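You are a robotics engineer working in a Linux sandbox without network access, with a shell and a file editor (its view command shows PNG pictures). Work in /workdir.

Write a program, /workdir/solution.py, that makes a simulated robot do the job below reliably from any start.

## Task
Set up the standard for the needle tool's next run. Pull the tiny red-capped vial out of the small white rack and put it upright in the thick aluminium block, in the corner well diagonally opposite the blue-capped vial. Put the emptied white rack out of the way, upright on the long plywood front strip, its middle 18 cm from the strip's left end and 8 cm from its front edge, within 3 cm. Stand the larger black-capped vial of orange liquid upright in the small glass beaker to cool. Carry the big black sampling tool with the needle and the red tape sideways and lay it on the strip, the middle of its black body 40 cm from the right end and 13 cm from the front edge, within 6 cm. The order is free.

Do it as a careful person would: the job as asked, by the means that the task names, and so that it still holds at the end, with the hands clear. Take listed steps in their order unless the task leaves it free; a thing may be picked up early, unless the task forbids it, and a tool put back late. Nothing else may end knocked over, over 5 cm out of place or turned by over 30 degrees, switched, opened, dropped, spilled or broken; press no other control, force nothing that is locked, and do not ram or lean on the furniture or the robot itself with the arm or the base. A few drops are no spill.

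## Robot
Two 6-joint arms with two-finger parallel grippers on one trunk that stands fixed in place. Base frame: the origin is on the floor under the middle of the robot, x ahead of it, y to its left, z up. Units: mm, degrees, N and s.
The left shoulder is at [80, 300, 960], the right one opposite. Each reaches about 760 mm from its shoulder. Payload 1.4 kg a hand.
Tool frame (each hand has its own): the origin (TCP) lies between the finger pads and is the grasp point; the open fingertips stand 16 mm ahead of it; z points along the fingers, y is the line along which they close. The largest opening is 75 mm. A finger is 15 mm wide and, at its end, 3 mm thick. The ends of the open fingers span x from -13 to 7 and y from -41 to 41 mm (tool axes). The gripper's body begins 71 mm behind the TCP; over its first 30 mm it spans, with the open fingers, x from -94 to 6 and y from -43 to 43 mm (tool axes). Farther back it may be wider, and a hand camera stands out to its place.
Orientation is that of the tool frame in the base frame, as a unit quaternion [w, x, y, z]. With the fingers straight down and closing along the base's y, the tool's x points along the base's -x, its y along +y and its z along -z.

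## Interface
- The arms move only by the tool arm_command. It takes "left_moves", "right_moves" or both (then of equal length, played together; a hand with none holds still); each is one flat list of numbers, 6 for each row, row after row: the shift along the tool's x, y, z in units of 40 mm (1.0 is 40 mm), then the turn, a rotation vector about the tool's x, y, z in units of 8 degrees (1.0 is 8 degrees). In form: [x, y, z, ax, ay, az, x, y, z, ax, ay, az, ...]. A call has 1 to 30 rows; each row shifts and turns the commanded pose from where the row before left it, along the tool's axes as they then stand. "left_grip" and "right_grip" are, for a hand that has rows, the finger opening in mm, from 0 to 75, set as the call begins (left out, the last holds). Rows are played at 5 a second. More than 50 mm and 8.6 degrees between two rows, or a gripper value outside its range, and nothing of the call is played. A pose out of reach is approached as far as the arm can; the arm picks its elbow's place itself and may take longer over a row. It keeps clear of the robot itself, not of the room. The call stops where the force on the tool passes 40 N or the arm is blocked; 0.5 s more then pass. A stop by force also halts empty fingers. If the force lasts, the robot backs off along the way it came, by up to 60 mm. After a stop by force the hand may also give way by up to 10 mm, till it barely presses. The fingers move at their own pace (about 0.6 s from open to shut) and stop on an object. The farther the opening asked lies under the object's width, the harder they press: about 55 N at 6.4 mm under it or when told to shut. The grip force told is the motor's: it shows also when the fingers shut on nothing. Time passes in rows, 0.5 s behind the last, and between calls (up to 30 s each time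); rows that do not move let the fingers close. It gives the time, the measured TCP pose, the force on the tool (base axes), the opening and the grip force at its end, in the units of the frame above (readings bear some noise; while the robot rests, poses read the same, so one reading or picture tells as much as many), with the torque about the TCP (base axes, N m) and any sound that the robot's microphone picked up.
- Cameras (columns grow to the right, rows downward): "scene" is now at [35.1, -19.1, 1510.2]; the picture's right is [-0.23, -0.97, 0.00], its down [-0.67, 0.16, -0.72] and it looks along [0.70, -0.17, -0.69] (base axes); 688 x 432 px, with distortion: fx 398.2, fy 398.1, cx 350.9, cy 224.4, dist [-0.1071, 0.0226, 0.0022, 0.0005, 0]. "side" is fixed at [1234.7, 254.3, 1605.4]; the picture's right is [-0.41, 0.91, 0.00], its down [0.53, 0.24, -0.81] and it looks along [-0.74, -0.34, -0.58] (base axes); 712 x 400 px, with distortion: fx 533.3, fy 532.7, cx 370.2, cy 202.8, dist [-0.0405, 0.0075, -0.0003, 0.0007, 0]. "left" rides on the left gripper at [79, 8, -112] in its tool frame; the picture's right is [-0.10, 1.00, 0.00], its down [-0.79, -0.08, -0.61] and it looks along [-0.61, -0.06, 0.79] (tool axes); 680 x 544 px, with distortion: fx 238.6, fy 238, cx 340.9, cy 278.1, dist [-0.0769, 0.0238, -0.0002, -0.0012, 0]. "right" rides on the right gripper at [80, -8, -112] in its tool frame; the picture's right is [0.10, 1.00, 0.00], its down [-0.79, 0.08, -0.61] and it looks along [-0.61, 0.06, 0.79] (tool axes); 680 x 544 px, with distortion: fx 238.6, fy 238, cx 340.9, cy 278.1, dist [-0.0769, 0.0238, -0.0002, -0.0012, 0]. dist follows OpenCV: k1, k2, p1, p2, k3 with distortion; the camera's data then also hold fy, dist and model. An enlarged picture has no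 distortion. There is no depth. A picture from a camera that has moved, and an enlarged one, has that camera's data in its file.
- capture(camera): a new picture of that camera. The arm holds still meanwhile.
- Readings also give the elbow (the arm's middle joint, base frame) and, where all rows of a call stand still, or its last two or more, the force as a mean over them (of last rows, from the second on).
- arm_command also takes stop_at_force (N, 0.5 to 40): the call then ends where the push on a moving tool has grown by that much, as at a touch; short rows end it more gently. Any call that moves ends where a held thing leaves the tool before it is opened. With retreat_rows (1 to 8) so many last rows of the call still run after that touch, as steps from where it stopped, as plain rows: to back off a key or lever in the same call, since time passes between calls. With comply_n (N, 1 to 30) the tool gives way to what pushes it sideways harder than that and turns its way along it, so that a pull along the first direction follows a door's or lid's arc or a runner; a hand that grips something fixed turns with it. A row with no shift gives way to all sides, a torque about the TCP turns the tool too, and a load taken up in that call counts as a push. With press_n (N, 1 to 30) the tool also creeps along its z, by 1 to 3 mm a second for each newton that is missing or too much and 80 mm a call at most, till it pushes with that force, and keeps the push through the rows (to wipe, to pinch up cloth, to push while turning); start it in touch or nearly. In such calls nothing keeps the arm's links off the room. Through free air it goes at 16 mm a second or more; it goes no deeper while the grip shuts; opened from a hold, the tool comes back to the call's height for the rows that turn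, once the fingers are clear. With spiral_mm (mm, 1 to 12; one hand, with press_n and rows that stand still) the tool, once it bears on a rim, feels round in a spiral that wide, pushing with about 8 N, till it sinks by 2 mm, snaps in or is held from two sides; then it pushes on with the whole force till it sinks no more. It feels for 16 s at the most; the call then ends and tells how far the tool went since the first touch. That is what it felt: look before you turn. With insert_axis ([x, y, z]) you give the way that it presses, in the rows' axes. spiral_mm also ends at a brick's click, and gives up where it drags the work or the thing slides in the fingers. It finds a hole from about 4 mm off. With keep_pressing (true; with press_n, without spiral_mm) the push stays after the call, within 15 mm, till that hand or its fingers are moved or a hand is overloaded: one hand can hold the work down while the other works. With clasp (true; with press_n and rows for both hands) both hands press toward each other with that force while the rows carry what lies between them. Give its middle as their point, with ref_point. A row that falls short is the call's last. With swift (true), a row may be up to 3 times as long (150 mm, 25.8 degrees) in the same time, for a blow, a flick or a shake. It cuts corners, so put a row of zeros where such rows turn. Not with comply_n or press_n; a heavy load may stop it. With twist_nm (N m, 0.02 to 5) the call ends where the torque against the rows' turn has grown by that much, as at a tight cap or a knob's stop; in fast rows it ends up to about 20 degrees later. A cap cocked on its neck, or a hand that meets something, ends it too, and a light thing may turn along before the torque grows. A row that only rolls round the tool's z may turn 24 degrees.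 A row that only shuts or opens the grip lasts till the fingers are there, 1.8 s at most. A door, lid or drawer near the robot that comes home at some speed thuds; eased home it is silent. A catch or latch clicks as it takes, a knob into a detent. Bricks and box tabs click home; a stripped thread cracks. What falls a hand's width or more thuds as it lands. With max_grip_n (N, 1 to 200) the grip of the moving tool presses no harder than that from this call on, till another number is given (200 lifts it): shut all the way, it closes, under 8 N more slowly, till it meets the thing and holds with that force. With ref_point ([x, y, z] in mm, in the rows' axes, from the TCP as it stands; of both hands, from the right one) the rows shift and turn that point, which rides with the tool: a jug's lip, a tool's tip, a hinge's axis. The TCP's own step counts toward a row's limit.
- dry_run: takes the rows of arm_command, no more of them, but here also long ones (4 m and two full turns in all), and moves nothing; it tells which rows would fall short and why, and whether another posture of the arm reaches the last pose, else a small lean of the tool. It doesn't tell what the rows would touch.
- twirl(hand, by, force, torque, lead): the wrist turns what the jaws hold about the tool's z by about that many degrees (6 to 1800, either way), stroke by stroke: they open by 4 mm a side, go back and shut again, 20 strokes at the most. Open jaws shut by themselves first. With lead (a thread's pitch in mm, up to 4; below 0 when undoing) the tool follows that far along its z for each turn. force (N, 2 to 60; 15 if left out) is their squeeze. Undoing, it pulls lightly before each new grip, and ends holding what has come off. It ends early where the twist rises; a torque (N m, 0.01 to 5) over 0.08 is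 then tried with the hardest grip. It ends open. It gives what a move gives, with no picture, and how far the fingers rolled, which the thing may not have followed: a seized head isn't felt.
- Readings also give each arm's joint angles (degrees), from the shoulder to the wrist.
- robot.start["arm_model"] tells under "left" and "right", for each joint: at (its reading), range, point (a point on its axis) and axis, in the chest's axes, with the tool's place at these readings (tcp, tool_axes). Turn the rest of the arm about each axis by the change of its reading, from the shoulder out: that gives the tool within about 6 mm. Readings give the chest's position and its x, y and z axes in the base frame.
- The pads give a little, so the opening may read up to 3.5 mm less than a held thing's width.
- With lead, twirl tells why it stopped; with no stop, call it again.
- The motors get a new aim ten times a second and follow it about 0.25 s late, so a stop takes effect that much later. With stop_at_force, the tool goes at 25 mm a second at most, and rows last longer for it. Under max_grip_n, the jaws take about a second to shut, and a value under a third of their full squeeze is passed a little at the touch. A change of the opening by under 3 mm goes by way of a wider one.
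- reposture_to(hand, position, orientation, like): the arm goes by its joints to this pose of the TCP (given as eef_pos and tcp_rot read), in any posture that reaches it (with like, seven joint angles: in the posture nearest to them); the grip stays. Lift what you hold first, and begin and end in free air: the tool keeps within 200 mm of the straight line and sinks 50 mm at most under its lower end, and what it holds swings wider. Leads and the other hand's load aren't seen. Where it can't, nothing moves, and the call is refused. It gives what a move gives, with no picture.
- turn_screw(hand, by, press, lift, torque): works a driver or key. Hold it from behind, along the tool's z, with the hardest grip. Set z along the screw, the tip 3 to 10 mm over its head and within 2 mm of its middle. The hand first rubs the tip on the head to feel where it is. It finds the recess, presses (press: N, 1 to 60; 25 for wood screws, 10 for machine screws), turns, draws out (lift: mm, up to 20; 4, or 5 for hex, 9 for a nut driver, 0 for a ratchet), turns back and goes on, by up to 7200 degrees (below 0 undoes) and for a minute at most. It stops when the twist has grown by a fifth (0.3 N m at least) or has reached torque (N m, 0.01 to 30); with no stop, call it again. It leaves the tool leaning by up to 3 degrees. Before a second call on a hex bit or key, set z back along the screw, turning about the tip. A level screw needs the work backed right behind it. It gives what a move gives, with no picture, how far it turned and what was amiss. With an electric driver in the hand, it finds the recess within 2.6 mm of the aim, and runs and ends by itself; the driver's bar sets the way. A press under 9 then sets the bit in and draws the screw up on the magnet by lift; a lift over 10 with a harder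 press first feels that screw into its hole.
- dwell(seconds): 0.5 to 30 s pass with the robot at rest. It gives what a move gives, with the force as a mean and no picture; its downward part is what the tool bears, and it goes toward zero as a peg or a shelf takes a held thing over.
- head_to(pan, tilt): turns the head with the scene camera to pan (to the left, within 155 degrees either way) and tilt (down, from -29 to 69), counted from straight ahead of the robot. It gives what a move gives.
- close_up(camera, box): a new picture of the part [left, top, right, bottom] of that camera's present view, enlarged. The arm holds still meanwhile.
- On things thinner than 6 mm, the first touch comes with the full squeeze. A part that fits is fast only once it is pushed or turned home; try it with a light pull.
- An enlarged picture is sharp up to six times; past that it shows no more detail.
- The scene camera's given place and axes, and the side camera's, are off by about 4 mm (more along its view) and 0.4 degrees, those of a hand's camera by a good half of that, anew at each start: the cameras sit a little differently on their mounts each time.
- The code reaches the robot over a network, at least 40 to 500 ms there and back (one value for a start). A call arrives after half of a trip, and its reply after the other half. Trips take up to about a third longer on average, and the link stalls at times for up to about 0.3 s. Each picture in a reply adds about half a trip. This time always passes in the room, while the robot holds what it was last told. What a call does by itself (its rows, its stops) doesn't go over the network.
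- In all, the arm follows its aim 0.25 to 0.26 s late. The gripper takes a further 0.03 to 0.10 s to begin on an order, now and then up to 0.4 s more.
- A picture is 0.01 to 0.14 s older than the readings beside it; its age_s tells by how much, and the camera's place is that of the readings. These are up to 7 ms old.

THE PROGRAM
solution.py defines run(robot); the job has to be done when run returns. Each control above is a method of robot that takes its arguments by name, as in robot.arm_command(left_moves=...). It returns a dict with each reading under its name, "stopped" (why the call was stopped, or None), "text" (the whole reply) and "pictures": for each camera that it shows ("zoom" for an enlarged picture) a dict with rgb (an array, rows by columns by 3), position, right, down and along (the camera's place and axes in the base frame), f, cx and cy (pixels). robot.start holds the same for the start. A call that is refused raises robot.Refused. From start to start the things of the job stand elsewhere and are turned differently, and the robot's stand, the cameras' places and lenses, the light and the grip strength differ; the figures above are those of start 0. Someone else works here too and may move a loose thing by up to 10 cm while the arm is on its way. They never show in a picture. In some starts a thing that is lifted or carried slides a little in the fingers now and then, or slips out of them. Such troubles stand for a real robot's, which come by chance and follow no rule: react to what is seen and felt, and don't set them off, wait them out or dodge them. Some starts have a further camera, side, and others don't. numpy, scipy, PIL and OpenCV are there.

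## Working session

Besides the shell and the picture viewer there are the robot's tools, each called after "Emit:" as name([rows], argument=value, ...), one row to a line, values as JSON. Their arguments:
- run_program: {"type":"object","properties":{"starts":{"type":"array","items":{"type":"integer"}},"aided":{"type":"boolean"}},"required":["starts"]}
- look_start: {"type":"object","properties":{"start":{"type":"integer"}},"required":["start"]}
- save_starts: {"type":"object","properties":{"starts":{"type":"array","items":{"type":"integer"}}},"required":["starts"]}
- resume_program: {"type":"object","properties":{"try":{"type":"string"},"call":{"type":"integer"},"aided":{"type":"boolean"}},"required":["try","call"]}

Start 0 reads:
clock: 0.0
left_eef_pos: [396.4, 299.3, 887.9]
left_tcp_rot: [-0.001, 0.004, 1.0, 0.004]
left_wrist_force: [-0.2, 0.0, -0.1]
left_wrist_torque: [0.01, -0.01, -0.04]
left_opening: 74.8
left_grip_force: 0.0
left_joint angles: [0.3, 26.6, 0.0, 92.8, 60.7, 90.4, -0.2]
left_elbow: [198.1, 300.7, 1196.3]
right_eef_pos: [396.6, -303.5, 884.2]
right_tcp_rot: [-0.001, 0.001, 1.0, -0.004]
right_wrist_force: [-0.9, -0.9, 0.2]
right_wrist_torque: [-0.01, -0.01, 0.0]
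right_opening: 74.9
right_grip_force: 0.1
right_joint angles: [-0.3, 26.8, 0.0, 93.3, 59.9, 90.4, -0.3]
right_elbow: [198.9, -300.3, 1195.9]
chest position: [0.0, -0.0, 959.9]
chest axes: [[1.0, 0.0, 0.0], [0.0, 1.0, 0.0], [0.0, 0.0, 1.0]]
head pan, tilt: [-13.3, 43.6]
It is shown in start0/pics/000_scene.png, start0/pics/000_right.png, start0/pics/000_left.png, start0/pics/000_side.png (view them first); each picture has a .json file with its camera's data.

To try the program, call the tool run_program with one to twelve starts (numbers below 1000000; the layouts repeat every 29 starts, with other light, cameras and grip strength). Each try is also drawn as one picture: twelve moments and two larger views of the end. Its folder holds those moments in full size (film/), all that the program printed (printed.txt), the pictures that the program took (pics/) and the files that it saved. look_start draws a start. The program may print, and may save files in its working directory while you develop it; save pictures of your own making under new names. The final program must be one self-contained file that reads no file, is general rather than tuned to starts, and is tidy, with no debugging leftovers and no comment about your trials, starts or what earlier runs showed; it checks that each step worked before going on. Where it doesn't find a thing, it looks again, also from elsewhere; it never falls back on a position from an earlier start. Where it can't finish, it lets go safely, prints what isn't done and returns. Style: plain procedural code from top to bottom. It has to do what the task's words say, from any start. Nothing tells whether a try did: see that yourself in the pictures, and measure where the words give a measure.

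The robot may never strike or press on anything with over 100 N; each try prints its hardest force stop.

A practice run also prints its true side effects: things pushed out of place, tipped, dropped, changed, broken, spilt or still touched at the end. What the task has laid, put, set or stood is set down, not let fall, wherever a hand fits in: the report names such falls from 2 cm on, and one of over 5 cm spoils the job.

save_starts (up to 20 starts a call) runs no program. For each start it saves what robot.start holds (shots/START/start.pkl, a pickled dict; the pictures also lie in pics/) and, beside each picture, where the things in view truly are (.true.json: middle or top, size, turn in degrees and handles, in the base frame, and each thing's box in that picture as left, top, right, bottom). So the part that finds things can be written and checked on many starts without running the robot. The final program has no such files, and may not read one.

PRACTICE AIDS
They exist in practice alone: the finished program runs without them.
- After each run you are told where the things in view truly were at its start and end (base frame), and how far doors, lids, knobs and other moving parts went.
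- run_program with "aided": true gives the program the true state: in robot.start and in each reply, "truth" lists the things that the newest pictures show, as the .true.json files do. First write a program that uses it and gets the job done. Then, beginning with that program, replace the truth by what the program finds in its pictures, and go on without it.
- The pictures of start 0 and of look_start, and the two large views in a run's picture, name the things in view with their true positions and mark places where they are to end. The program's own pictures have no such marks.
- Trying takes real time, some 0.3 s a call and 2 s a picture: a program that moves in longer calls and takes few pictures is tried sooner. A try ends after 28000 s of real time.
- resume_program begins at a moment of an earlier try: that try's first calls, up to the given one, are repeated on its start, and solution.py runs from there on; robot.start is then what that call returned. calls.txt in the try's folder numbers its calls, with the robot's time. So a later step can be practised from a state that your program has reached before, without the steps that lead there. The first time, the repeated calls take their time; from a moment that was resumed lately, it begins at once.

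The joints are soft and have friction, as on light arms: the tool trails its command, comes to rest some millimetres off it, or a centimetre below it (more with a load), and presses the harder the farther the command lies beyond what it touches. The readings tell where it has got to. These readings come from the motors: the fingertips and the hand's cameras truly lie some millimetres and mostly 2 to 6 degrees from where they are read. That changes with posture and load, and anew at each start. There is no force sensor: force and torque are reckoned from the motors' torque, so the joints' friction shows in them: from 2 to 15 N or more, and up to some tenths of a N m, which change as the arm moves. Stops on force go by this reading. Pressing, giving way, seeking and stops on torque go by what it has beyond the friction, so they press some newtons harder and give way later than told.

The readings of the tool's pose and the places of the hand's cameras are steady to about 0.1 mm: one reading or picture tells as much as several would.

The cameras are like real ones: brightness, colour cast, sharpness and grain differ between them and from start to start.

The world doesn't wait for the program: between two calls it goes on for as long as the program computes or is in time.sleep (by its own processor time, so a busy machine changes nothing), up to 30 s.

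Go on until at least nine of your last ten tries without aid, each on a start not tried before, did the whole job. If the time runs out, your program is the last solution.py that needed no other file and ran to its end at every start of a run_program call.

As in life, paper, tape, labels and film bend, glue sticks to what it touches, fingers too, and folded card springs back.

```bash
cd /workdir; ls -laR . | head -50; cat start0/pics/*.json; nproc; free -g; python3 -c "import cv2, numpy, scipy; print(cv2.__version__, numpy.__version__, scipy.__version__)"; pip list 2>/dev/null
```

```text
.:
total 16
drwxr-xr-x  4 agent agent 4096 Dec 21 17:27 .
drwxr-xr-x 22 root  root  4096 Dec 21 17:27 ..
drwxr-xr-x  2 agent agent 4096 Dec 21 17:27 pics
drwxr-xr-x  3 agent agent 4096 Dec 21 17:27 start0

./pics:
total 8
drwxr-xr-x 2 agent agent 4096 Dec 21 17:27 .
drwxr-xr-x 4 agent agent 4096 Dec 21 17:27 ..

./start0:
total 12
drwxr-xr-x 3 agent agent 4096 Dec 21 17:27 .
drwxr-xr-x 4 agent agent 4096 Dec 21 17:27 ..
drwxr-xr-x 2 agent agent 4096 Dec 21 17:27 pics

./start0/pics:
total 1700
drwxr-xr-x 2 agent agent   4096 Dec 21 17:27 .
drwxr-xr-x 3 agent agent   4096 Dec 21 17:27 ..
-rw-r--r-- 1 agent agent    275 Jan  1  1970 000_left.json
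-rw-r--r-- 1 agent agent 429060 Jan  1  1970 000_left.png
-rw-r--r-- 1 agent agent    276 Jan  1  1970 000_right.json
-rw-r--r-- 1 agent agent 464354 Jan  1  1970 000_right.png
-rw-r--r-- 1 agent agent    273 Jan  1  1970 000_scene.json
-rw-r--r-- 1 agent agent 430234 Jan  1  1970 000_scene.png
-rw-r--r-- 1 agent agent    273 Jan  1  1970 000_side.json
-rw-r--r-- 1 agent agent 380987 Jan  1  1970 000_side.png
{"position": [317.6, 308.2, 1000.9], "right": [0.1076, 0.9942, 0.0071], "down": [0.7871, -0.0896, 0.6103], "along": [0.6074, -0.06, -0.7921], "f": 238.6, "cx": 340.9, "cy": 278.1, "fy": 238.0, "dist": [-0.0769, 0.0238, -0.0002, -0.0012, 0], "model": "radial", "age_s": 0.039}{"position": [317.0, -309.9, 996.4], "right": [-0.0951, 0.9954, -0.0063], "down": [0.7873, 0.079, 0.6115], "along": [0.6092, 0.0531, -0.7912], "f": 238.6, "cx": 340.9, "cy": 278.1, "fy": 238.0, "dist": [-0.0769, 0.0238, -0.0002, -0.0012, 0], "model": "radial", "age_s": 0.034}{"position": [35.1, -19.1, 1510.2], "right": [-0.2293, -0.9734, 0.0], "down": [-0.6712, 0.1581, -0.7242], "along": [0.7049, -0.166, -0.6896], "f": 398.2, "cx": 350.9, "cy": 224.4, "fy": 398.1, "dist": [-0.1071, 0.0226, 0.0022, 0.0005, 0], "model": "radial", "age_s": 0.038}{"position": [1234.7, 254.3, 1605.4], "right": [-0.4136, 0.9105, 0.0], "down": [0.528, 0.2398, -0.8146], "along": [-0.7417, -0.3369, -0.58], "f": 533.3, "cx": 370.2, "cy": 202.8, "fy": 532.7, "dist": [-0.0405, 0.0075, -0.0003, 0.0007, 0], "model": "radial", "age_s": 0.047}2
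               total        used        free      shared  buff/cache   available
Mem:               3           0           3           0           0           3
Swap:              0           0           0
4.12.0 2.3.5 1.16.1
```

View /workdir/start0/pics/000_scene.png

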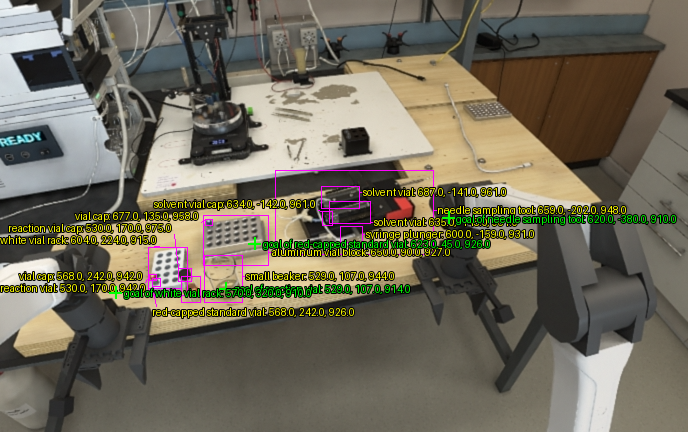

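View /workdir/start0/pics/000_right.png

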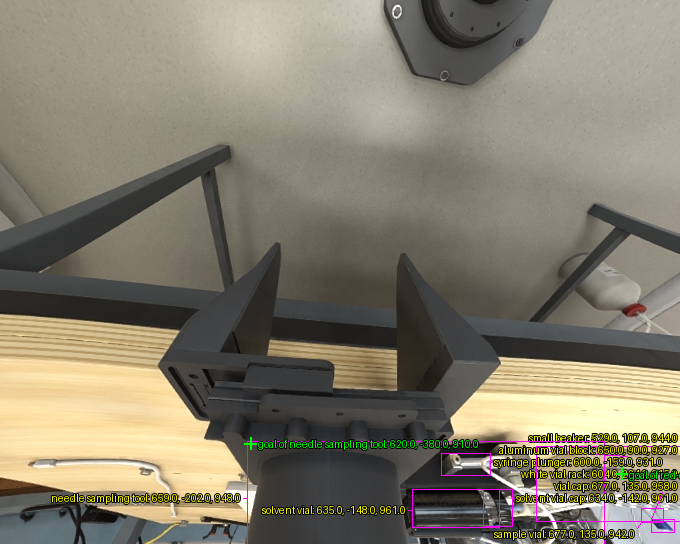

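View /workdir/start0/pics/000_left.png

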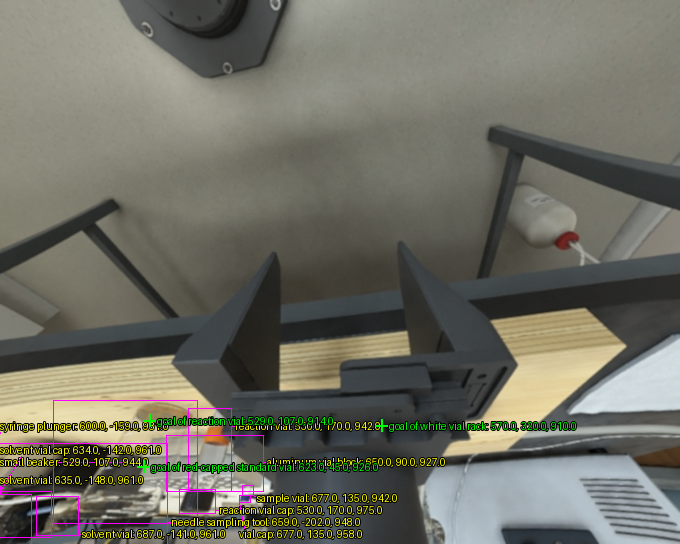

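View /workdir/start0/pics/000_side.png

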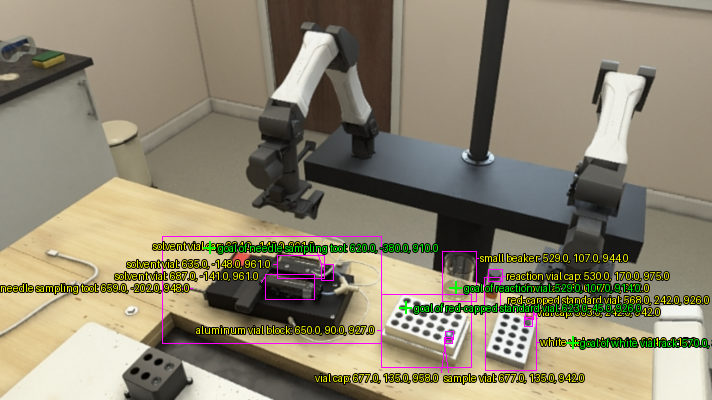

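Emit:
save_starts(starts=[0,1,2,3,4,5,6,7,8,9,10,11,12,13,14,15,16,17,18,19])

```text
shots/0: start.pkl, pics/000_scene.true.json, pics/000_right.true.json, pics/000_left.true.json, pics/000_side.true.json
shots/1: start.pkl, pics/000_scene.true.json, pics/000_right.true.json, pics/000_left.true.json, pics/000_side.true.json
shots/2: start.pkl, pics/000_scene.true.json, pics/000_right.true.json, pics/000_left.true.json, pics/000_side.true.json
shots/3: start.pkl, pics/000_scene.true.json, pics/000_right.true.json, pics/000_left.true.json, pics/000_side.true.json
shots/4: start.pkl, pics/000_scene.true.json, pics/000_right.true.json, pics/000_left.true.json, pics/000_side.true.json
shots/5: start.pkl, pics/000_scene.true.json, pics/000_right.true.json, pics/000_left.true.json, pics/000_side.true.json
shots/6: start.pkl, pics/000_scene.true.json, pics/000_right.true.json, pics/000_left.true.json, pics/000_side.true.json
shots/7: start.pkl, pics/000_scene.true.json, pics/000_right.true.json, pics/000_left.true.json, pics/000_side.true.json
shots/8: start.pkl, pics/000_scene.true.json, pics/000_right.true.json, pics/000_left.true.json, pics/000_side.true.json
shots/9: start.pkl, pics/000_scene.true.json, pics/000_right.true.json, pics/000_left.true.json, pics/000_side.true.json
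shots/10: start.pkl, pics/000_scene.true.json, pics/000_right.true.json, pics/000_left.true.json, pics/000_side.true.json
shots/11: start.pkl, pics/000_scene.true.json, pics/000_right.true.json, pics/000_left.true.json, pics/000_side.true.json
shots/12: start.pkl, pics/000_scene.true.json, pics/000_right.true.json, pics/000_left.true.json, pics/000_side.true.json
shots/13: start.pkl, pics/000_scene.true.json, pics/000_right.true.json, pics/000_left.true.json, pics/000_side.true.json
shots/14: start.pkl, pics/000_scene.true.json, pics/000_right.true.json, pics/000_left.true.json, pics/000_side.true.json
shots/15: start.pkl, pics/000_scene.true.json, pics/000_right.true.json, pics/000_left.true.json, pics/000_side.true.json
shots/16: start.pkl, pics/000_scene.true.json, pics/000_right.true.json, pics/000_left.true.json, pics/000_side.true.json
shots/17: start.pkl, pics/000_scene.true.json, pics/000_right.true.json, pics/000_left.true.json, pics/000_side.true.json
shots/18: start.pkl, pics/000_scene.true.json, pics/000_right.true.json, pics/000_left.true.json, pics/000_side.true.json
shots/19: start.pkl, pics/000_scene.true.json, pics/000_right.true.json, pics/000_left.true.json, pics/000_side.true.json
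```

```bash
cd /workdir; ls -la shots/0 shots/0/pics; cat shots/0/pics/000_scene.true.json; python3 -c "
import pickle
d=pickle.load(open('shots/0/start.pkl','rb'))
for k,v in d.items():
    if k=='pictures':
        for c,p in v.items(): print(c,{a:(b if a!='rgb' else b.shape) for a,b in p.items()})
    else: print(k,':',v)
"
```

```text
shots/0:
total 3892
drwxr-xr-x  3 agent agent    4096 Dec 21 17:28 .
drwxr-xr-x 22 agent agent    4096 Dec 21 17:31 ..
drwxr-xr-x  2 agent agent    4096 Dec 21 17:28 pics
-rw-r--r--  1 agent agent 3971121 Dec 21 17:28 start.pkl

shots/0/pics:
total 1680
drwxr-xr-x 2 agent agent   4096 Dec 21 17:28 .
drwxr-xr-x 3 agent agent   4096 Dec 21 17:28 ..
-rw-r--r-- 1 agent agent    275 Jan  1  1970 000_left.json
-rw-r--r-- 1 agent agent 424282 Jan  1  1970 000_left.png
-rw-r--r-- 1 agent agent   2580 Jan  1  1970 000_left.true.json
-rw-r--r-- 1 agent agent    276 Jan  1  1970 000_right.json
-rw-r--r-- 1 agent agent 468990 Jan  1  1970 000_right.png
-rw-r--r-- 1 agent agent   2528 Jan  1  1970 000_right.true.json
-rw-r--r-- 1 agent agent    273 Jan  1  1970 000_scene.json
-rw-r--r-- 1 agent agent 410211 Jan  1  1970 000_scene.png
-rw-r--r-- 1 agent agent   2644 Jan  1  1970 000_scene.true.json
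-rw-r--r-- 1 agent agent    273 Jan  1  1970 000_side.json
-rw-r--r-- 1 agent agent 368031 Jan  1  1970 000_side.png
-rw-r--r-- 1 agent agent   2644 Jan  1  1970 000_side.true.json
{"time_s": 0.0, "things": [{"name": "red-capped standard vial", "centre": [568.0, 242.0, 926.0], "size": [12.0, 12.0, 32.0], "yaw": -90.0, "tilt": 0, "foot_top_z": [910.0, 942.0], "box": [152, 278, 160, 286]}, {"name": "front right well of the vial block", "top": [623.0, 45.0, 926.0], "size": [13.0, 13.0], "yaw": -90.0}, {"name": "reaction vial", "centre": [530.0, 170.0, 942.0], "size": [21.0, 21.0, 70.0], "yaw": -90.0, "tilt": 0, "foot_top_z": [907.0, 977.0], "box": [181, 276, 200, 302]}, {"name": "small beaker", "centre": [529.0, 107.0, 944.0], "size": [57.0, 56.0, 73.0], "yaw": -44.0, "tilt": 0, "foot_top_z": [907.0, 980.0], "box": [204, 255, 242, 302]}, {"name": "white vial rack", "centre": [604.0, 224.0, 915.0], "size": [62.0, 98.0, 16.0], "yaw": -90.0, "tilt": 0, "foot_top_z": [907.0, 923.0], "box": [148, 247, 187, 295]}, {"name": "plywood front strip", "top": [621.0, -135.0, 907.0], "size": [1240.0, 252.0], "yaw": -90.0}, {"name": "needle sampling tool", "centre": [659.0, -202.0, 948.0], "size": [236.0, 390.0, 83.0], "yaw": 8.0, "tilt": 0, "foot_top_z": [907.0, 990.0], "box": [275, 170, 433, 254]}, {"name": "vial cap", "centre": [568.0, 242.0, 942.0], "size": [13.0, 12.0, 6.0], "yaw": -90.0, "tilt": 0, "foot_top_z": [939.0, 945.0], "box": [149, 274, 156, 280]}, {"name": "reaction vial cap", "centre": [530.0, 170.0, 975.0], "size": [21.0, 21.0, 11.0], "yaw": -90.0, "tilt": 0, "foot_top_z": [969.0, 980.0], "box": [178, 268, 191, 281]}, {"name": "syringe plunger", "centre": [600.0, -159.0, 931.0], "moves": "slides", "axis": [0.15, -0.99, 0.0], "now": 0.0, "shut_open": [0.0, 30.0], "box": [340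, 226, 362, 242]}, {"name": "solvent vial", "centre": [635.0, -148.0, 961.0], "size": [28.0, 28.0, 94.0], "yaw": 8.0, "tilt": 90, "foot_top_z": [946.0, 976.0], "box": [329, 201, 370, 223]}, {"name": "solvent vial cap", "centre": [634.0, -142.0, 961.0], "size": [27.0, 27.0, 89.0], "yaw": 8.0, "tilt": 90, "foot_top_z": [946.0, 975.0], "box": [322, 211, 332, 225]}, {"name": "sample vial", "centre": [677.0, 135.0, 942.0], "size": [12.0, 12.0, 32.0], "yaw": -90.0, "tilt": 0, "foot_top_z": [926.0, 958.0]}, {"name": "aluminum vial block", "centre": [650.0, 90.0, 927.0], "size": [128.0, 86.0, 40.0], "yaw": -90.0, "tilt": 0, "foot_top_z": [907.0, 947.0], "box": [203, 215, 268, 265]}, {"name": "vial cap", "centre": [677.0, 135.0, 958.0], "size": [13.0, 12.0, 6.0], "yaw": -90.0, "tilt": 0, "foot_top_z": [955.0, 962.0], "box": [205, 219, 212, 225]}, {"name": "solvent vial", "centre": [687.0, -141.0, 961.0], "size": [28.0, 28.0, 94.0], "yaw": 8.0, "tilt": 90, "foot_top_z": [946.0, 976.0], "box": [321, 186, 359, 208]}]}stopped : None
text : clock: 0.0
left_eef_pos: [396.4, 299.3, 887.9]
left_tcp_rot: [-0.001, 0.004, 1.0, 0.004]
left_wrist_force: [-0.2, 0.0, -0.1]
left_wrist_torque: [0.01, -0.01, -0.04]
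left_opening: 74.8
left_grip_force: 0.0
left_joint angles: [0.3, 26.6, 0.0, 92.8, 60.7, 90.4, -0.2]
left_elbow: [198.1, 300.7, 1196.3]
right_eef_pos: [396.6, -303.5, 884.2]
right_tcp_rot: [-0.001, 0.001, 1.0, -0.004]
right_wrist_force: [-0.9, -0.9, 0.2]
right_wrist_torque: [-0.01, -0.01, 0.0]
right_opening: 74.9
right_grip_force: 0.1
right_joint angles: [-0.3, 26.8, 0.0, 93.3, 59.9, 90.4, -0.3]
right_elbow: [198.9, -300.3, 1195.9]
chest position: [0.0, -0.0, 959.9]
chest axes: [[1.0, 0.0, 0.0], [0.0, 1.0, 0.0], [0.0, 0.0, 1.0]]
head pan, tilt: [-13.3, 43.6]
clock : 0.0
left_eef_pos : [396.4, 299.3, 887.9]
left_tcp_rot : [-0.001, 0.004, 1.0, 0.004]
left_wrist_force : [-0.2, 0.0, -0.1]
left_wrist_torque : [0.01, -0.01, -0.04]
left_opening : 74.8
left_grip_force : 0.0
left_joint angles : [0.3, 26.6, 0.0, 92.8, 60.7, 90.4, -0.2]
left_elbow : [198.1, 300.7, 1196.3]
right_eef_pos : [396.6, -303.5, 884.2]
right_tcp_rot : [-0.001, 0.001, 1.0, -0.004]
right_wrist_force : [-0.9, -0.9, 0.2]
right_wrist_torque : [-0.01, -0.01, 0.0]
right_opening : 74.9
right_grip_force : 0.1
right_joint angles : [-0.3, 26.8, 0.0, 93.3, 59.9, 90.4, -0.3]
right_elbow : [198.9, -300.3, 1195.9]
chest position : [0.0, -0.0, 959.9]
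chest axes : [[1.0, 0.0, 0.0], [0.0, 1.0, 0.0], [0.0, 0.0, 1.0]]
head pan, tilt : [-13.3, 43.6]
scene {'position': array([  35.1,  -19.1, 1510.2]), 'right': array([-0.2293, -0.9734,  0.    ]), 'down': array([-0.6712,  0.1581, -0.7242]), 'along': array([ 0.7049, -0.166 , -0.6896]), 'f': 398.2, 'cx': 350.9, 'cy': 224.4, 'fy': 398.1, 'dist': array([-0.1071,  0.0226,  0.0022,  0.0005,  0.    ]), 'model': 'radial', 'age_s': 0.038, 'rgb': (432, 688, 3)}
right {'position': array([ 317. , -309.9,  996.4]), 'right': array([-0.0951,  0.9954, -0.0063]), 'down': array([0.7873, 0.079 , 0.6115]), 'along': array([ 0.6092,  0.0531, -0.7912]), 'f': 238.6, 'cx': 340.9, 'cy': 278.1, 'fy': 238.0, 'dist': array([-0.0769,  0.0238, -0.0002, -0.0012,  0.    ]), 'model': 'radial', 'age_s': 0.034, 'rgb': (544, 680, 3)}
left {'position': array([ 317.6,  308.2, 1000.9]), 'right': array([0.1076, 0.9942, 0.0071]), 'down': array([ 0.7871, -0.0896,  0.6103]), 'along': array([ 0.6074, -0.06  , -0.7921]), 'f': 238.6, 'cx': 340.9, 'cy': 278.1, 'fy': 238.0, 'dist': array([-0.0769,  0.0238, -0.0002, -0.0012,  0.    ]), 'model': 'radial', 'age_s': 0.039, 'rgb': (544, 680, 3)}
side {'position': array([1234.7,  254.3, 1605.4]), 'right': array([-0.4136,  0.9105,  0.    ]), 'down': array([ 0.528 ,  0.2398, -0.8146]), 'along': array([-0.7417, -0.3369, -0.58  ]), 'f': 533.3, 'cx': 370.2, 'cy': 202.8, 'fy': 532.7, 'dist': array([-0.0405,  0.0075, -0.0003,  0.0007,  0.    ]), 'model': 'radial', 'age_s': 0.047, 'rgb': (400, 712, 3)}
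arm_model : {'left': {'at': [0.3, 26.58, 0.0, 92.81, 60.73, 90.37, -0.22], 'range': [[-148.0, 173.0], [-88.0, 118.0], [0.0, 0.0], [2.0, 175.0], [-88.0, 88.0], [2.0, 178.0], [-118.0, 118.0]], 'point': [[60.0, 300.0, -40.9], [80.0, 299.9, 0.0], [80.0, 299.9, 0.0], [198.1, 299.2, 236.1], [441.0, 297.9, 168.1], [480.4, 297.8, 94.0], [440.8, 298.2, 58.8]], 'axis': [[0.0, 0.0, -1.0], [0.0053, 1.0, 0.0], [0.0, 0.0, 0.0], [0.0053, 1.0, 0.0], [0.0053, 1.0, 0.0], [1.0, -0.0053, -0.0022], [0.0022, -0.0064, 1.0]], 'slides': [False, False, False, False, False, False, False], 'tcp': [396.5, 299.4, -72.1], 'tool_axes': [[-1.0, 0.0092, 0.0022], [0.0093, 0.9999, 0.0064], [-0.0022, 0.0064, -1.0]]}, 'right': {'at': [-0.32, 26.81, 0.0, 93.34, 59.9, 90.43, -0.26], 'range': [[-148.0, 173.0], [-88.0, 118.0], [0.0, 0.0], [2.0, 175.0], [-88.0, 88.0], [2.0, 178.0], [-118.0, 118.0]], 'point': [[60.0, -300.0, -40.9], [80.0, -300.1, 0.0], [80.0, -300.1, 0.0], [199.1, -300.8, 235.6], [441.0, -302.1, 164.5], [480.5, -302.4, 90.4], [440.9, -302.4, 55.2]], 'axis': [[0.0, 0.0, 1.0], [0.0056, 1.0, 0.0], [0.0, 0.0, 0.0], [0.0056, 1.0, 0.0], [0.0056, 1.0, 0.0], [-1.0, 0.0056, 0.0009], [-0.001, -0.0075, -1.0]], 'slides': [False, False, False, False, False, False, False], 'tcp': [396.8, -303.3, -75.8], 'tool_axes': [[-1.0, 0.001, 0.001], [0.001, 1.0, -0.0075], [-0.001, -0.0075, -1.0]]}}
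```

Emit:
save_starts(starts=[20,21,22,23,24,25,26,27,28,29,30,31,32,33,34,35,36,37,38,39])

```text
shots/20: start.pkl, pics/000_scene.true.json, pics/000_right.true.json, pics/000_left.true.json, pics/000_side.true.json
shots/21: start.pkl, pics/000_scene.true.json, pics/000_right.true.json, pics/000_left.true.json, pics/000_side.true.json
shots/22: start.pkl, pics/000_scene.true.json, pics/000_right.true.json, pics/000_left.true.json, pics/000_side.true.json
shots/23: start.pkl, pics/000_scene.true.json, pics/000_right.true.json, pics/000_left.true.json, pics/000_side.true.json
shots/24: start.pkl, pics/000_scene.true.json, pics/000_right.true.json, pics/000_left.true.json, pics/000_side.true.json
shots/25: start.pkl, pics/000_scene.true.json, pics/000_right.true.json, pics/000_left.true.json, pics/000_side.true.json
shots/26: start.pkl, pics/000_scene.true.json, pics/000_right.true.json, pics/000_left.true.json, pics/000_side.true.json
shots/27: start.pkl, pics/000_scene.true.json, pics/000_right.true.json, pics/000_left.true.json, pics/000_side.true.json
shots/28: start.pkl, pics/000_scene.true.json, pics/000_right.true.json, pics/000_left.true.json, pics/000_side.true.json
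shots/29: start.pkl, pics/000_scene.true.json, pics/000_right.true.json, pics/000_left.true.json, pics/000_side.true.json
shots/30: start.pkl, pics/000_scene.true.json, pics/000_right.true.json, pics/000_left.true.json, pics/000_side.true.json
shots/31: start.pkl, pics/000_scene.true.json, pics/000_right.true.json, pics/000_left.true.json, pics/000_side.true.json
shots/32: start.pkl, pics/000_scene.true.json, pics/000_right.true.json, pics/000_left.true.json, pics/000_side.true.json
shots/33: start.pkl, pics/000_scene.true.json, pics/000_right.true.json, pics/000_left.true.json, pics/000_side.true.json
shots/34: start.pkl, pics/000_scene.true.json, pics/000_right.true.json, pics/000_left.true.json, pics/000_side.true.json
shots/35: start.pkl, pics/000_scene.true.json, pics/000_right.true.json, pics/000_left.true.json, pics/000_side.true.json
shots/36: start.pkl, pics/000_scene.true.json, pics/000_right.true.json, pics/000_left.true.json, pics/000_side.true.json
shots/37: start.pkl, pics/000_scene.true.json, pics/000_right.true.json, pics/000_left.true.json, pics/000_side.true.json
shots/38: start.pkl, pics/000_scene.true.json, pics/000_right.true.json, pics/000_left.true.json, pics/000_side.true.json
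shots/39: start.pkl, pics/000_scene.true.json, pics/000_right.true.json, pics/000_left.true.json, pics/000_side.true.json
```

```bash
cd /workdir; cat > tabl.py <<'E'
import json,pickle
for s in range(40):
    T={}
    for c in ['scene','side','left','right']:
        try: j=json.load(open(f'shots/{s}/pics/000_{c}.true.json'))
        except: continue
        for t in j['things']:
            T.setdefault(t['name'],t)
    d=pickle.load(open(f'shots/{s}/start.pkl','rb'))
    def f(n):
        t=T.get(n)
        if t is None: return '-'
        p=t.get('centre',t.get('top'))
        return '%4d %4d %3d y%4d'%(p[0],p[1],p[2],t['yaw'])
    well=[n for n in T if 'well' in n]
    print(s,'strip',f('plywood front strip'),'|rack',f('white vial rack'),'|red',f('red-capped standard vial')[:9],'|blk',f('aluminum vial block'),'|blue',f('sample vial')[:9],'|well',f(well[0])[:9] if well else '-','|rv',f('reaction vial')[:9],'|bk',f('small beaker')[:9],'|tool',f('needle sampling tool'), d['head pan, tilt'], len(d['pictures']), well[0][:11] if well else '')
E
python3 tabl.py
```

```text
0 strip  621 -135 907 y -90 |rack  604  224 915 y -90 |red  568  242 |blk  650   90 927 y -90 |blue  677  135 |well  623   45 |rv  530  170 |bk  529  107 |tool  659 -202 948 y   8 [-13.3, 43.6] 4 front right
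1 strip  621  -35 907 y -90 |rack  722  370 915 y -90 |red  686  388 |blk - |blue - |well  623  145 |rv  530  270 |bk  524  196 |tool  608 -132 948 y -13 [7.0, 50.9] 4 front right
2 strip  621  -85 907 y -90 |rack  712  288 915 y -90 |red  676  306 |blk  650  140 927 y -90 |blue  677  185 |well  623   95 |rv  530  220 |bk  529  138 |tool  622 -224 948 y-170 [-2.3, 47.0] 4 front right
3 strip  621  -85 907 y -90 |rack  718  304 915 y -90 |red  682  322 |blk  650  140 927 y -90 |blue  677  185 |well  623   95 |rv  530  220 |bk  521   93 |tool  640 -211 948 y  -2 [-5.6, 52.3] 4 front right
4 strip  621  -85 907 y -90 |rack  614  404 915 y -90 |red  578  422 |blk - |blue - |well  623   95 |rv  530  220 |bk  520  111 |tool  674 -169 948 y -11 [5.7, 47.5] 4 front right
5 strip  521  -85 907 y -90 |rack  648  327 915 y -90 |red  612  345 |blk  550  140 927 y -90 |blue  577  185 |well  523   95 |rv  430  220 |bk  450   75 |tool  528 -214 948 y  -2 [7.5, 50.0] 4 front right
6 strip  621 -135 907 y -90 |rack  654  216 915 y -90 |red  618  234 |blk  650   90 927 y -90 |blue  677  135 |well  623   45 |rv  530  170 |bk  551   86 |tool  585 -252 948 y   3 [-4.3, 47.3] 4 front right
7 strip  621 -135 907 y -90 |rack  602  343 915 y -90 |red  566  361 |blk - |blue - |well  623   45 |rv  530  170 |bk  534  104 |tool  679 -214 948 y-172 [-1.1, 42.5] 4 front right
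8 strip  571  -85 907 y -90 |rack  661  381 915 y -90 |red  625  399 |blk  600  140 927 y -90 |blue  627  185 |well  573   95 |rv  480  220 |bk  480   74 |tool  574 -260 948 y -13 [-9.2, 52.0] 4 front right
9 strip  571  -85 907 y -90 |rack  605  420 915 y -90 |red  569  438 |blk - |blue - |well  573   95 |rv  480  220 |bk  506  163 |tool  637 -151 948 y  -4 [2.2, 56.4] 4 front right
10 strip  621  -85 907 y -90 |rack  708  318 915 y -90 |red  672  336 |blk  650  140 927 y -90 |blue  677  185 |well  623   95 |rv  530  220 |bk  545   69 |tool  615 -228 948 y -15 [-8.2, 41.0] 4 front right
11 strip  571  -85 907 y -90 |rack  661  271 915 y -90 |red  625  289 |blk  600  140 927 y -90 |blue - |well  573   95 |rv  480  220 |bk  567   29 |tool  599 -238 948 y 162 [-4.6, 48.8] 4 front right
12 strip  621 -135 907 y -90 |rack  547  261 915 y -90 |red  511  279 |blk - |blue - |well  623   45 |rv  530  170 |bk  519  -12 |tool  631 -273 948 y -11 [-4.4, 38.1] 4 front right
13 strip  621 -135 907 y -90 |rack  711  211 915 y -90 |red - |blk  650   90 927 y -90 |blue  677  135 |well  623   45 |rv  530  170 |bk  522   86 |tool  646 -307 948 y  -4 [-4.5, 53.2] 4 front right
14 strip  671  -85 907 y -90 |rack  653  408 915 y -90 |red  617  426 |blk - |blue - |well  673   95 |rv  580  220 |bk  584  111 |tool  683 -182 948 y -11 [8.2, 49.0] 4 front right
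15 strip  671 -135 907 y -90 |rack  680  362 915 y -90 |red  644  380 |blk - |blue - |well  673   45 |rv  580  170 |bk  569   57 |tool  707 -237 948 y  19 [7.8, 46.9] 4 front right
16 strip  571  -85 907 y -90 |rack  586  388 915 y -90 |red  550  406 |blk - |blue - |well  573   95 |rv  480  220 |bk  470   47 |tool  560 -200 948 y 180 [5.6, 51.5] 4 front right
17 strip - |rack  701  317 915 y -90 |red  665  335 |blk - |blue - |well  623   95 |rv  530  220 |bk  548   70 |tool  584 -189 948 y  -1 [-4.3, 50.8] 4 front right
18 strip  621  -35 907 y -90 |rack  704  309 915 y -90 |red - |blk  650  190 927 y -90 |blue - |well  623  145 |rv  530  270 |bk  532  181 |tool  584 -115 948 y-179 [8.3, 48.1] 4 front right
19 strip  621  -35 907 y -90 |rack  606  443 915 y -90 |red  570  461 |blk - |blue - |well  623  145 |rv  530  270 |bk  526  153 |tool  624 -122 948 y   8 [9.3, 43.1] 4 front right
20 strip  571 -135 907 y -90 |rack  642  353 915 y -90 |red  606  371 |blk  600   90 927 y -90 |blue  627  135 |well  573   45 |rv  480  170 |bk  470   31 |tool  593 -235 948 y 168 [1.2, 44.9] 4 front right
21 strip  571  -85 907 y -90 |rack  511  324 915 y -90 |red  475  342 |blk - |blue - |well  573   95 |rv  480  220 |bk  509   98 |tool  553 -209 948 y 170 [-2.4, 52.6] 4 front right
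22 strip  621  -35 907 y -90 |rack  686  461 915 y -90 |red  650  479 |blk - |blue - |well  623  145 |rv  530  270 |bk  519  153 |tool  658 -157 948 y  10 [4.6, 46.1] 4 front right
23 strip  621  -85 907 y -90 |rack  722  349 915 y -90 |red  686  367 |blk - |blue - |well  623   95 |rv  530  220 |bk  545  148 |tool  610 -154 948 y 177 [2.2, 51.7] 4 front right
24 strip  571  -85 907 y -90 |rack  614  287 915 y -90 |red  578  305 |blk  600  140 927 y -90 |blue  627  185 |well  573   95 |rv  480  220 |bk  503  133 |tool  567 -152 948 y-176 [-8.5, 56.6] 4 front right
25 strip  621  -35 907 y -90 |rack  677  396 915 y -90 |red  641  414 |blk - |blue - |well  623  145 |rv  530  270 |bk  518  184 |tool  638 -171 948 y 161 [2.9, 50.1] 4 front right
26 strip  621  -85 907 y -90 |rack  675  292 915 y -90 |red  639  310 |blk  650  140 927 y -90 |blue  677  185 |well  623   95 |rv  530  220 |bk  537   71 |tool  629 -223 948 y-160 [0.7, 52.1] 4 front right
27 strip  571  -85 907 y -90 |rack  619  291 915 y -90 |red  583  309 |blk  600  140 927 y -90 |blue  627  185 |well  573   95 |rv  480  220 |bk  497   92 |tool  557 -155 948 y 178 [2.4, 55.0] 4 front right
28 strip  571  -85 907 y -90 |rack  503  275 915 y -90 |red  467  293 |blk  600  140 927 y -90 |blue  627  185 |well  573   95 |rv  480  220 |bk  503  149 |tool  567 -144 948 y   0 [-5.6, 57.4] 4 front right
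29 strip  621 -135 907 y -90 |rack  604  224 915 y -90 |red  568  242 |blk  650   90 927 y -90 |blue  677  135 |well  623   45 |rv  530  170 |bk  529  107 |tool  659 -202 948 y   8 [-9.3, 37.5] 4 front right
30 strip  621  -35 907 y -90 |rack  722  370 915 y -90 |red  686  388 |blk - |blue - |well  623  145 |rv  530  270 |bk  524  196 |tool  608 -132 948 y -13 [9.1, 44.6] 4 front right
31 strip  621  -85 907 y -90 |rack  712  288 915 y -90 |red  676  306 |blk  650  140 927 y -90 |blue  677  185 |well  623   95 |rv  530  220 |bk  529  138 |tool  622 -224 948 y-170 [-10.1, 51.1] 4 front right
32 strip  621  -85 907 y -90 |rack  718  304 915 y -90 |red  682  322 |blk  650  140 927 y -90 |blue  677  185 |well  623   95 |rv  530  220 |bk  521   93 |tool  640 -211 948 y  -2 [1.7, 51.2] 4 front right
33 strip  621  -85 907 y -90 |rack  614  404 915 y -90 |red  578  422 |blk - |blue - |well  623   95 |rv  530  220 |bk  520  111 |tool  674 -169 948 y -11 [-1.8, 39.9] 4 front right
34 strip  521  -85 907 y -90 |rack  648  327 915 y -90 |red - |blk  550  140 927 y -90 |blue  577  185 |well  523   95 |rv  430  220 |bk  450   75 |tool  528 -214 948 y  -2 [5.4, 58.8] 4 front right
35 strip  621 -135 907 y -90 |rack  654  216 915 y -90 |red  618  234 |blk  650   90 927 y -90 |blue  677  135 |well  623   45 |rv  530  170 |bk  551   86 |tool  585 -252 948 y   3 [-10.8, 55.3] 4 front right
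36 strip  621 -135 907 y -90 |rack  602  343 915 y -90 |red  566  361 |blk - |blue - |well  623   45 |rv  530  170 |bk  534  104 |tool  679 -214 948 y-172 [-0.7, 42.4] 4 front right
37 strip  571  -85 907 y -90 |rack  661  381 915 y -90 |red  625  399 |blk  600  140 927 y -90 |blue - |well  573   95 |rv  480  220 |bk  480   74 |tool  574 -260 948 y -13 [0.1, 40.5] 4 front right
38 strip  571  -85 907 y -90 |rack  605  420 915 y -90 |red  569  438 |blk - |blue - |well  573   95 |rv  480  220 |bk  506  163 |tool  637 -151 948 y  -4 [-0.3, 56.9] 4 front right
39 strip  621  -85 907 y -90 |rack  708  318 915 y -90 |red  672  336 |blk  650  140 927 y -90 |blue  677  185 |well  623   95 |rv  530  220 |bk  545   69 |tool  615 -228 948 y -15 [-5.3, 44.1] 4 front right
```

```bash
cd /workdir; python3 -c "
import cv2
a=cv2.imread('shots/0/pics/000_scene.png'); cv2.imwrite('/tmp/a.png',cv2.resize(a,None,fx=2.5,fy=2.5,interpolation=cv2.INTER_CUBIC))
a=cv2.imread('shots/0/pics/000_side.png'); cv2.imwrite('/tmp/b.png',cv2.resize(a,None,fx=2.5,fy=2.5,interpolation=cv2.INTER_CUBIC))
"
```

```text
(no output)
```

View /tmp/a.png

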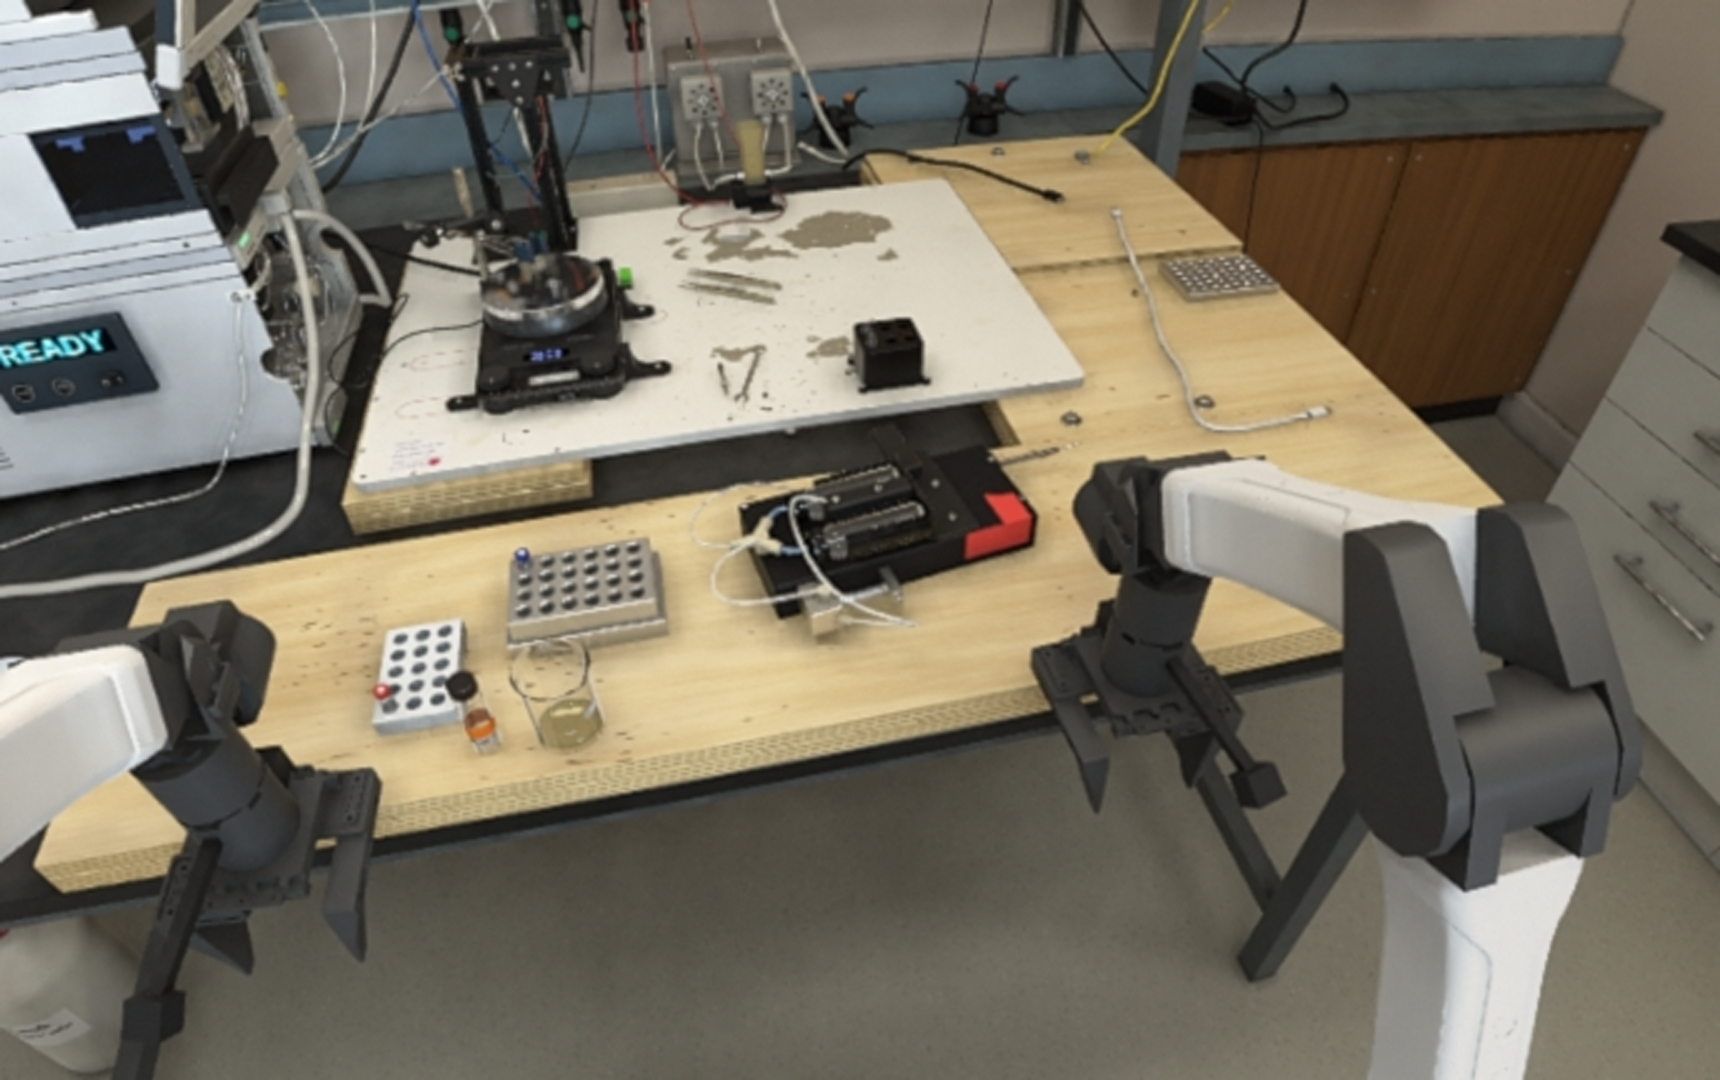

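View /tmp/b.png

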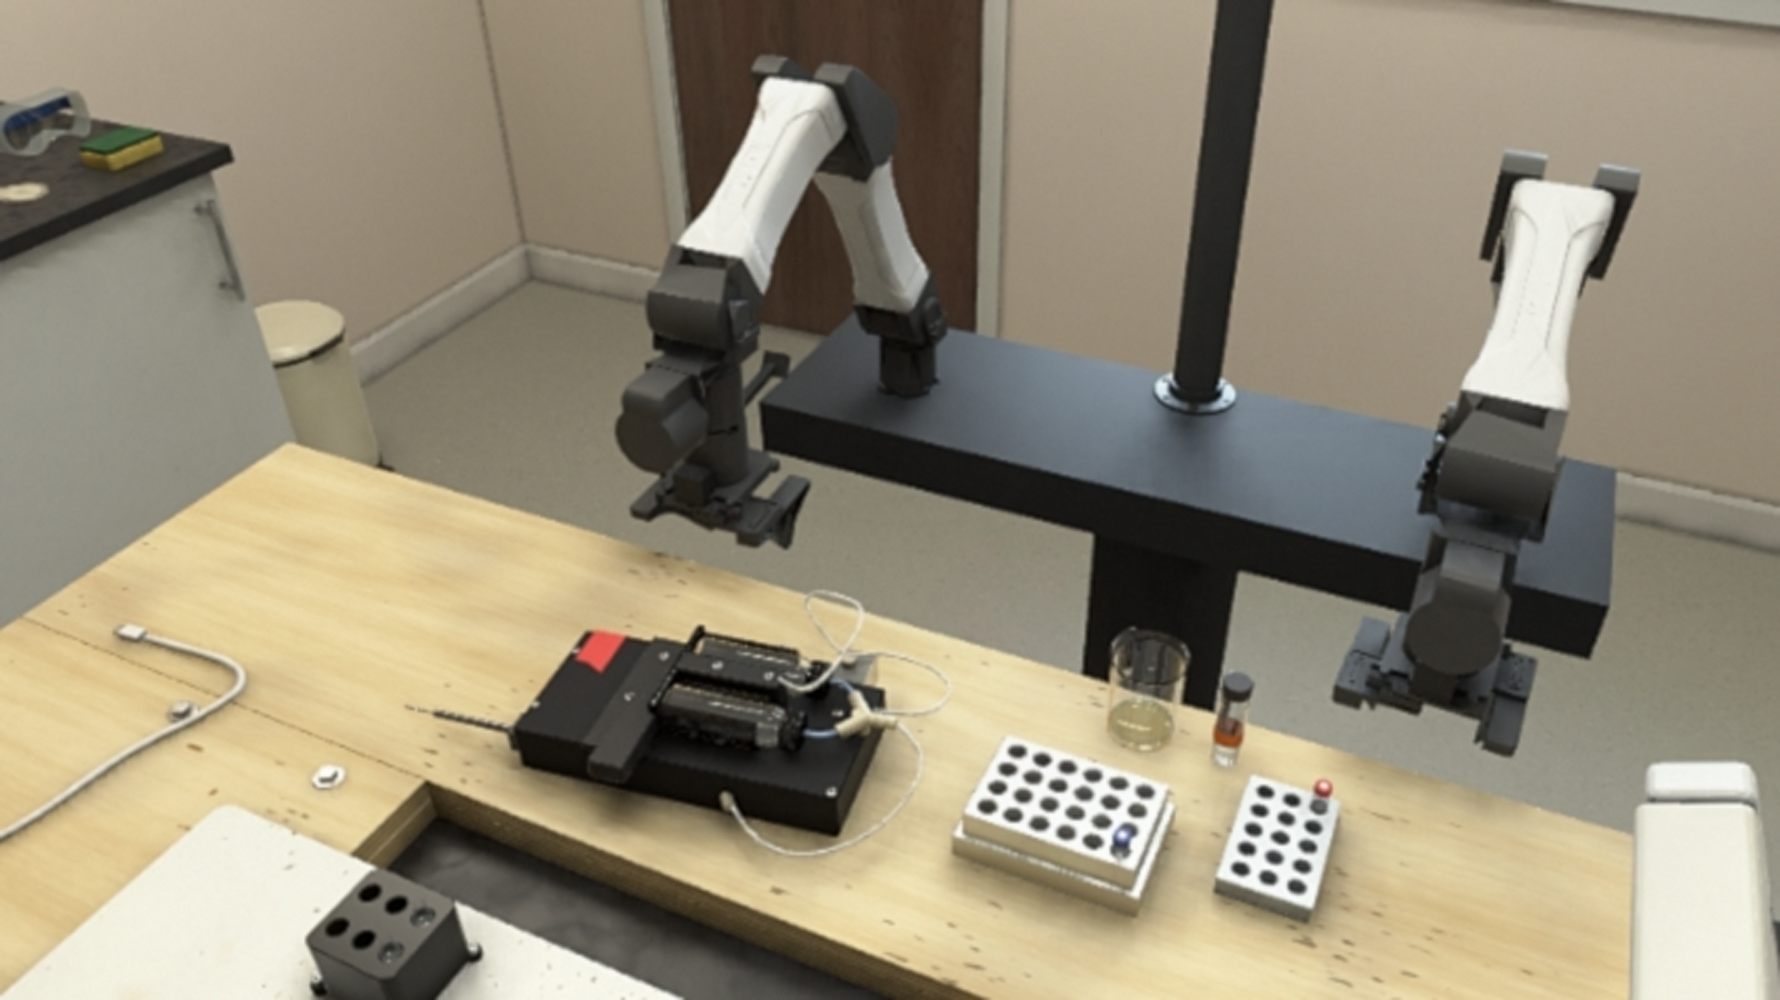

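```bash
cd /workdir; cat > solution.py <<'E'
import numpy as np, pickle
def proj(p,X):
    d=np.asarray(X,float)-p['position']; z=d@p['along']; x=d@p['right']/z; y=d@p['down']/z
    k=p['dist']; r=x*x+y*y; s=1+k[0]*r+k[1]*r*r
    return np.array([p['cx']+p['f']*x*s,p['cy']+p['f']*y*s])
def run(robot):
    st=robot.start
    T={t['name']:t for t in st['truth']} if isinstance(st['truth'],list) else {t['name']:t for t in st['truth']['things']}
    def cu(cam,X,w,h):
        u,v=proj(st['pictures'][cam],X)
        r=robot.close_up(camera=cam,box=[int(u-w/2),int(v-h/2),int(u+w/2),int(v+h/2)])
        z=r['pictures']['zoom']
        print(r['text']); print({k:(v if k!='rgb' else v.shape) for k,v in z.items()}, list(r['pictures']), list(r))
    c=T['needle sampling tool']['centre']
    cu('scene',c,170,110)
    cu('side',c,230,130)
    cu('scene',T['small beaker']['centre'],120,80)
    cu('side',T['small beaker']['centre'],120,70)
    cu('side',[420,-300,980],170,170)
    cu('scene',[400,-300,950],130,130)
    r=robot.close_up(camera='left',box=[240,220,440,380]); print({k:(v if k!='rgb' else v.shape) for k,v in r['pictures']['zoom'].items()})
    r=robot.head_to(pan=20,tilt=50); print(r['text'], list(r['pictures']))
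    r=robot.arm_command(left_moves=[0,0,-1,0,0,0]*3,right_moves=[0,0,-1,0,0,0]*3); print(r['text'], list(r['pictures']))
    r=robot.dry_run(left_moves=[-8,0,0,0,0,0]); print(r)
E
```

```text
(no output)
```

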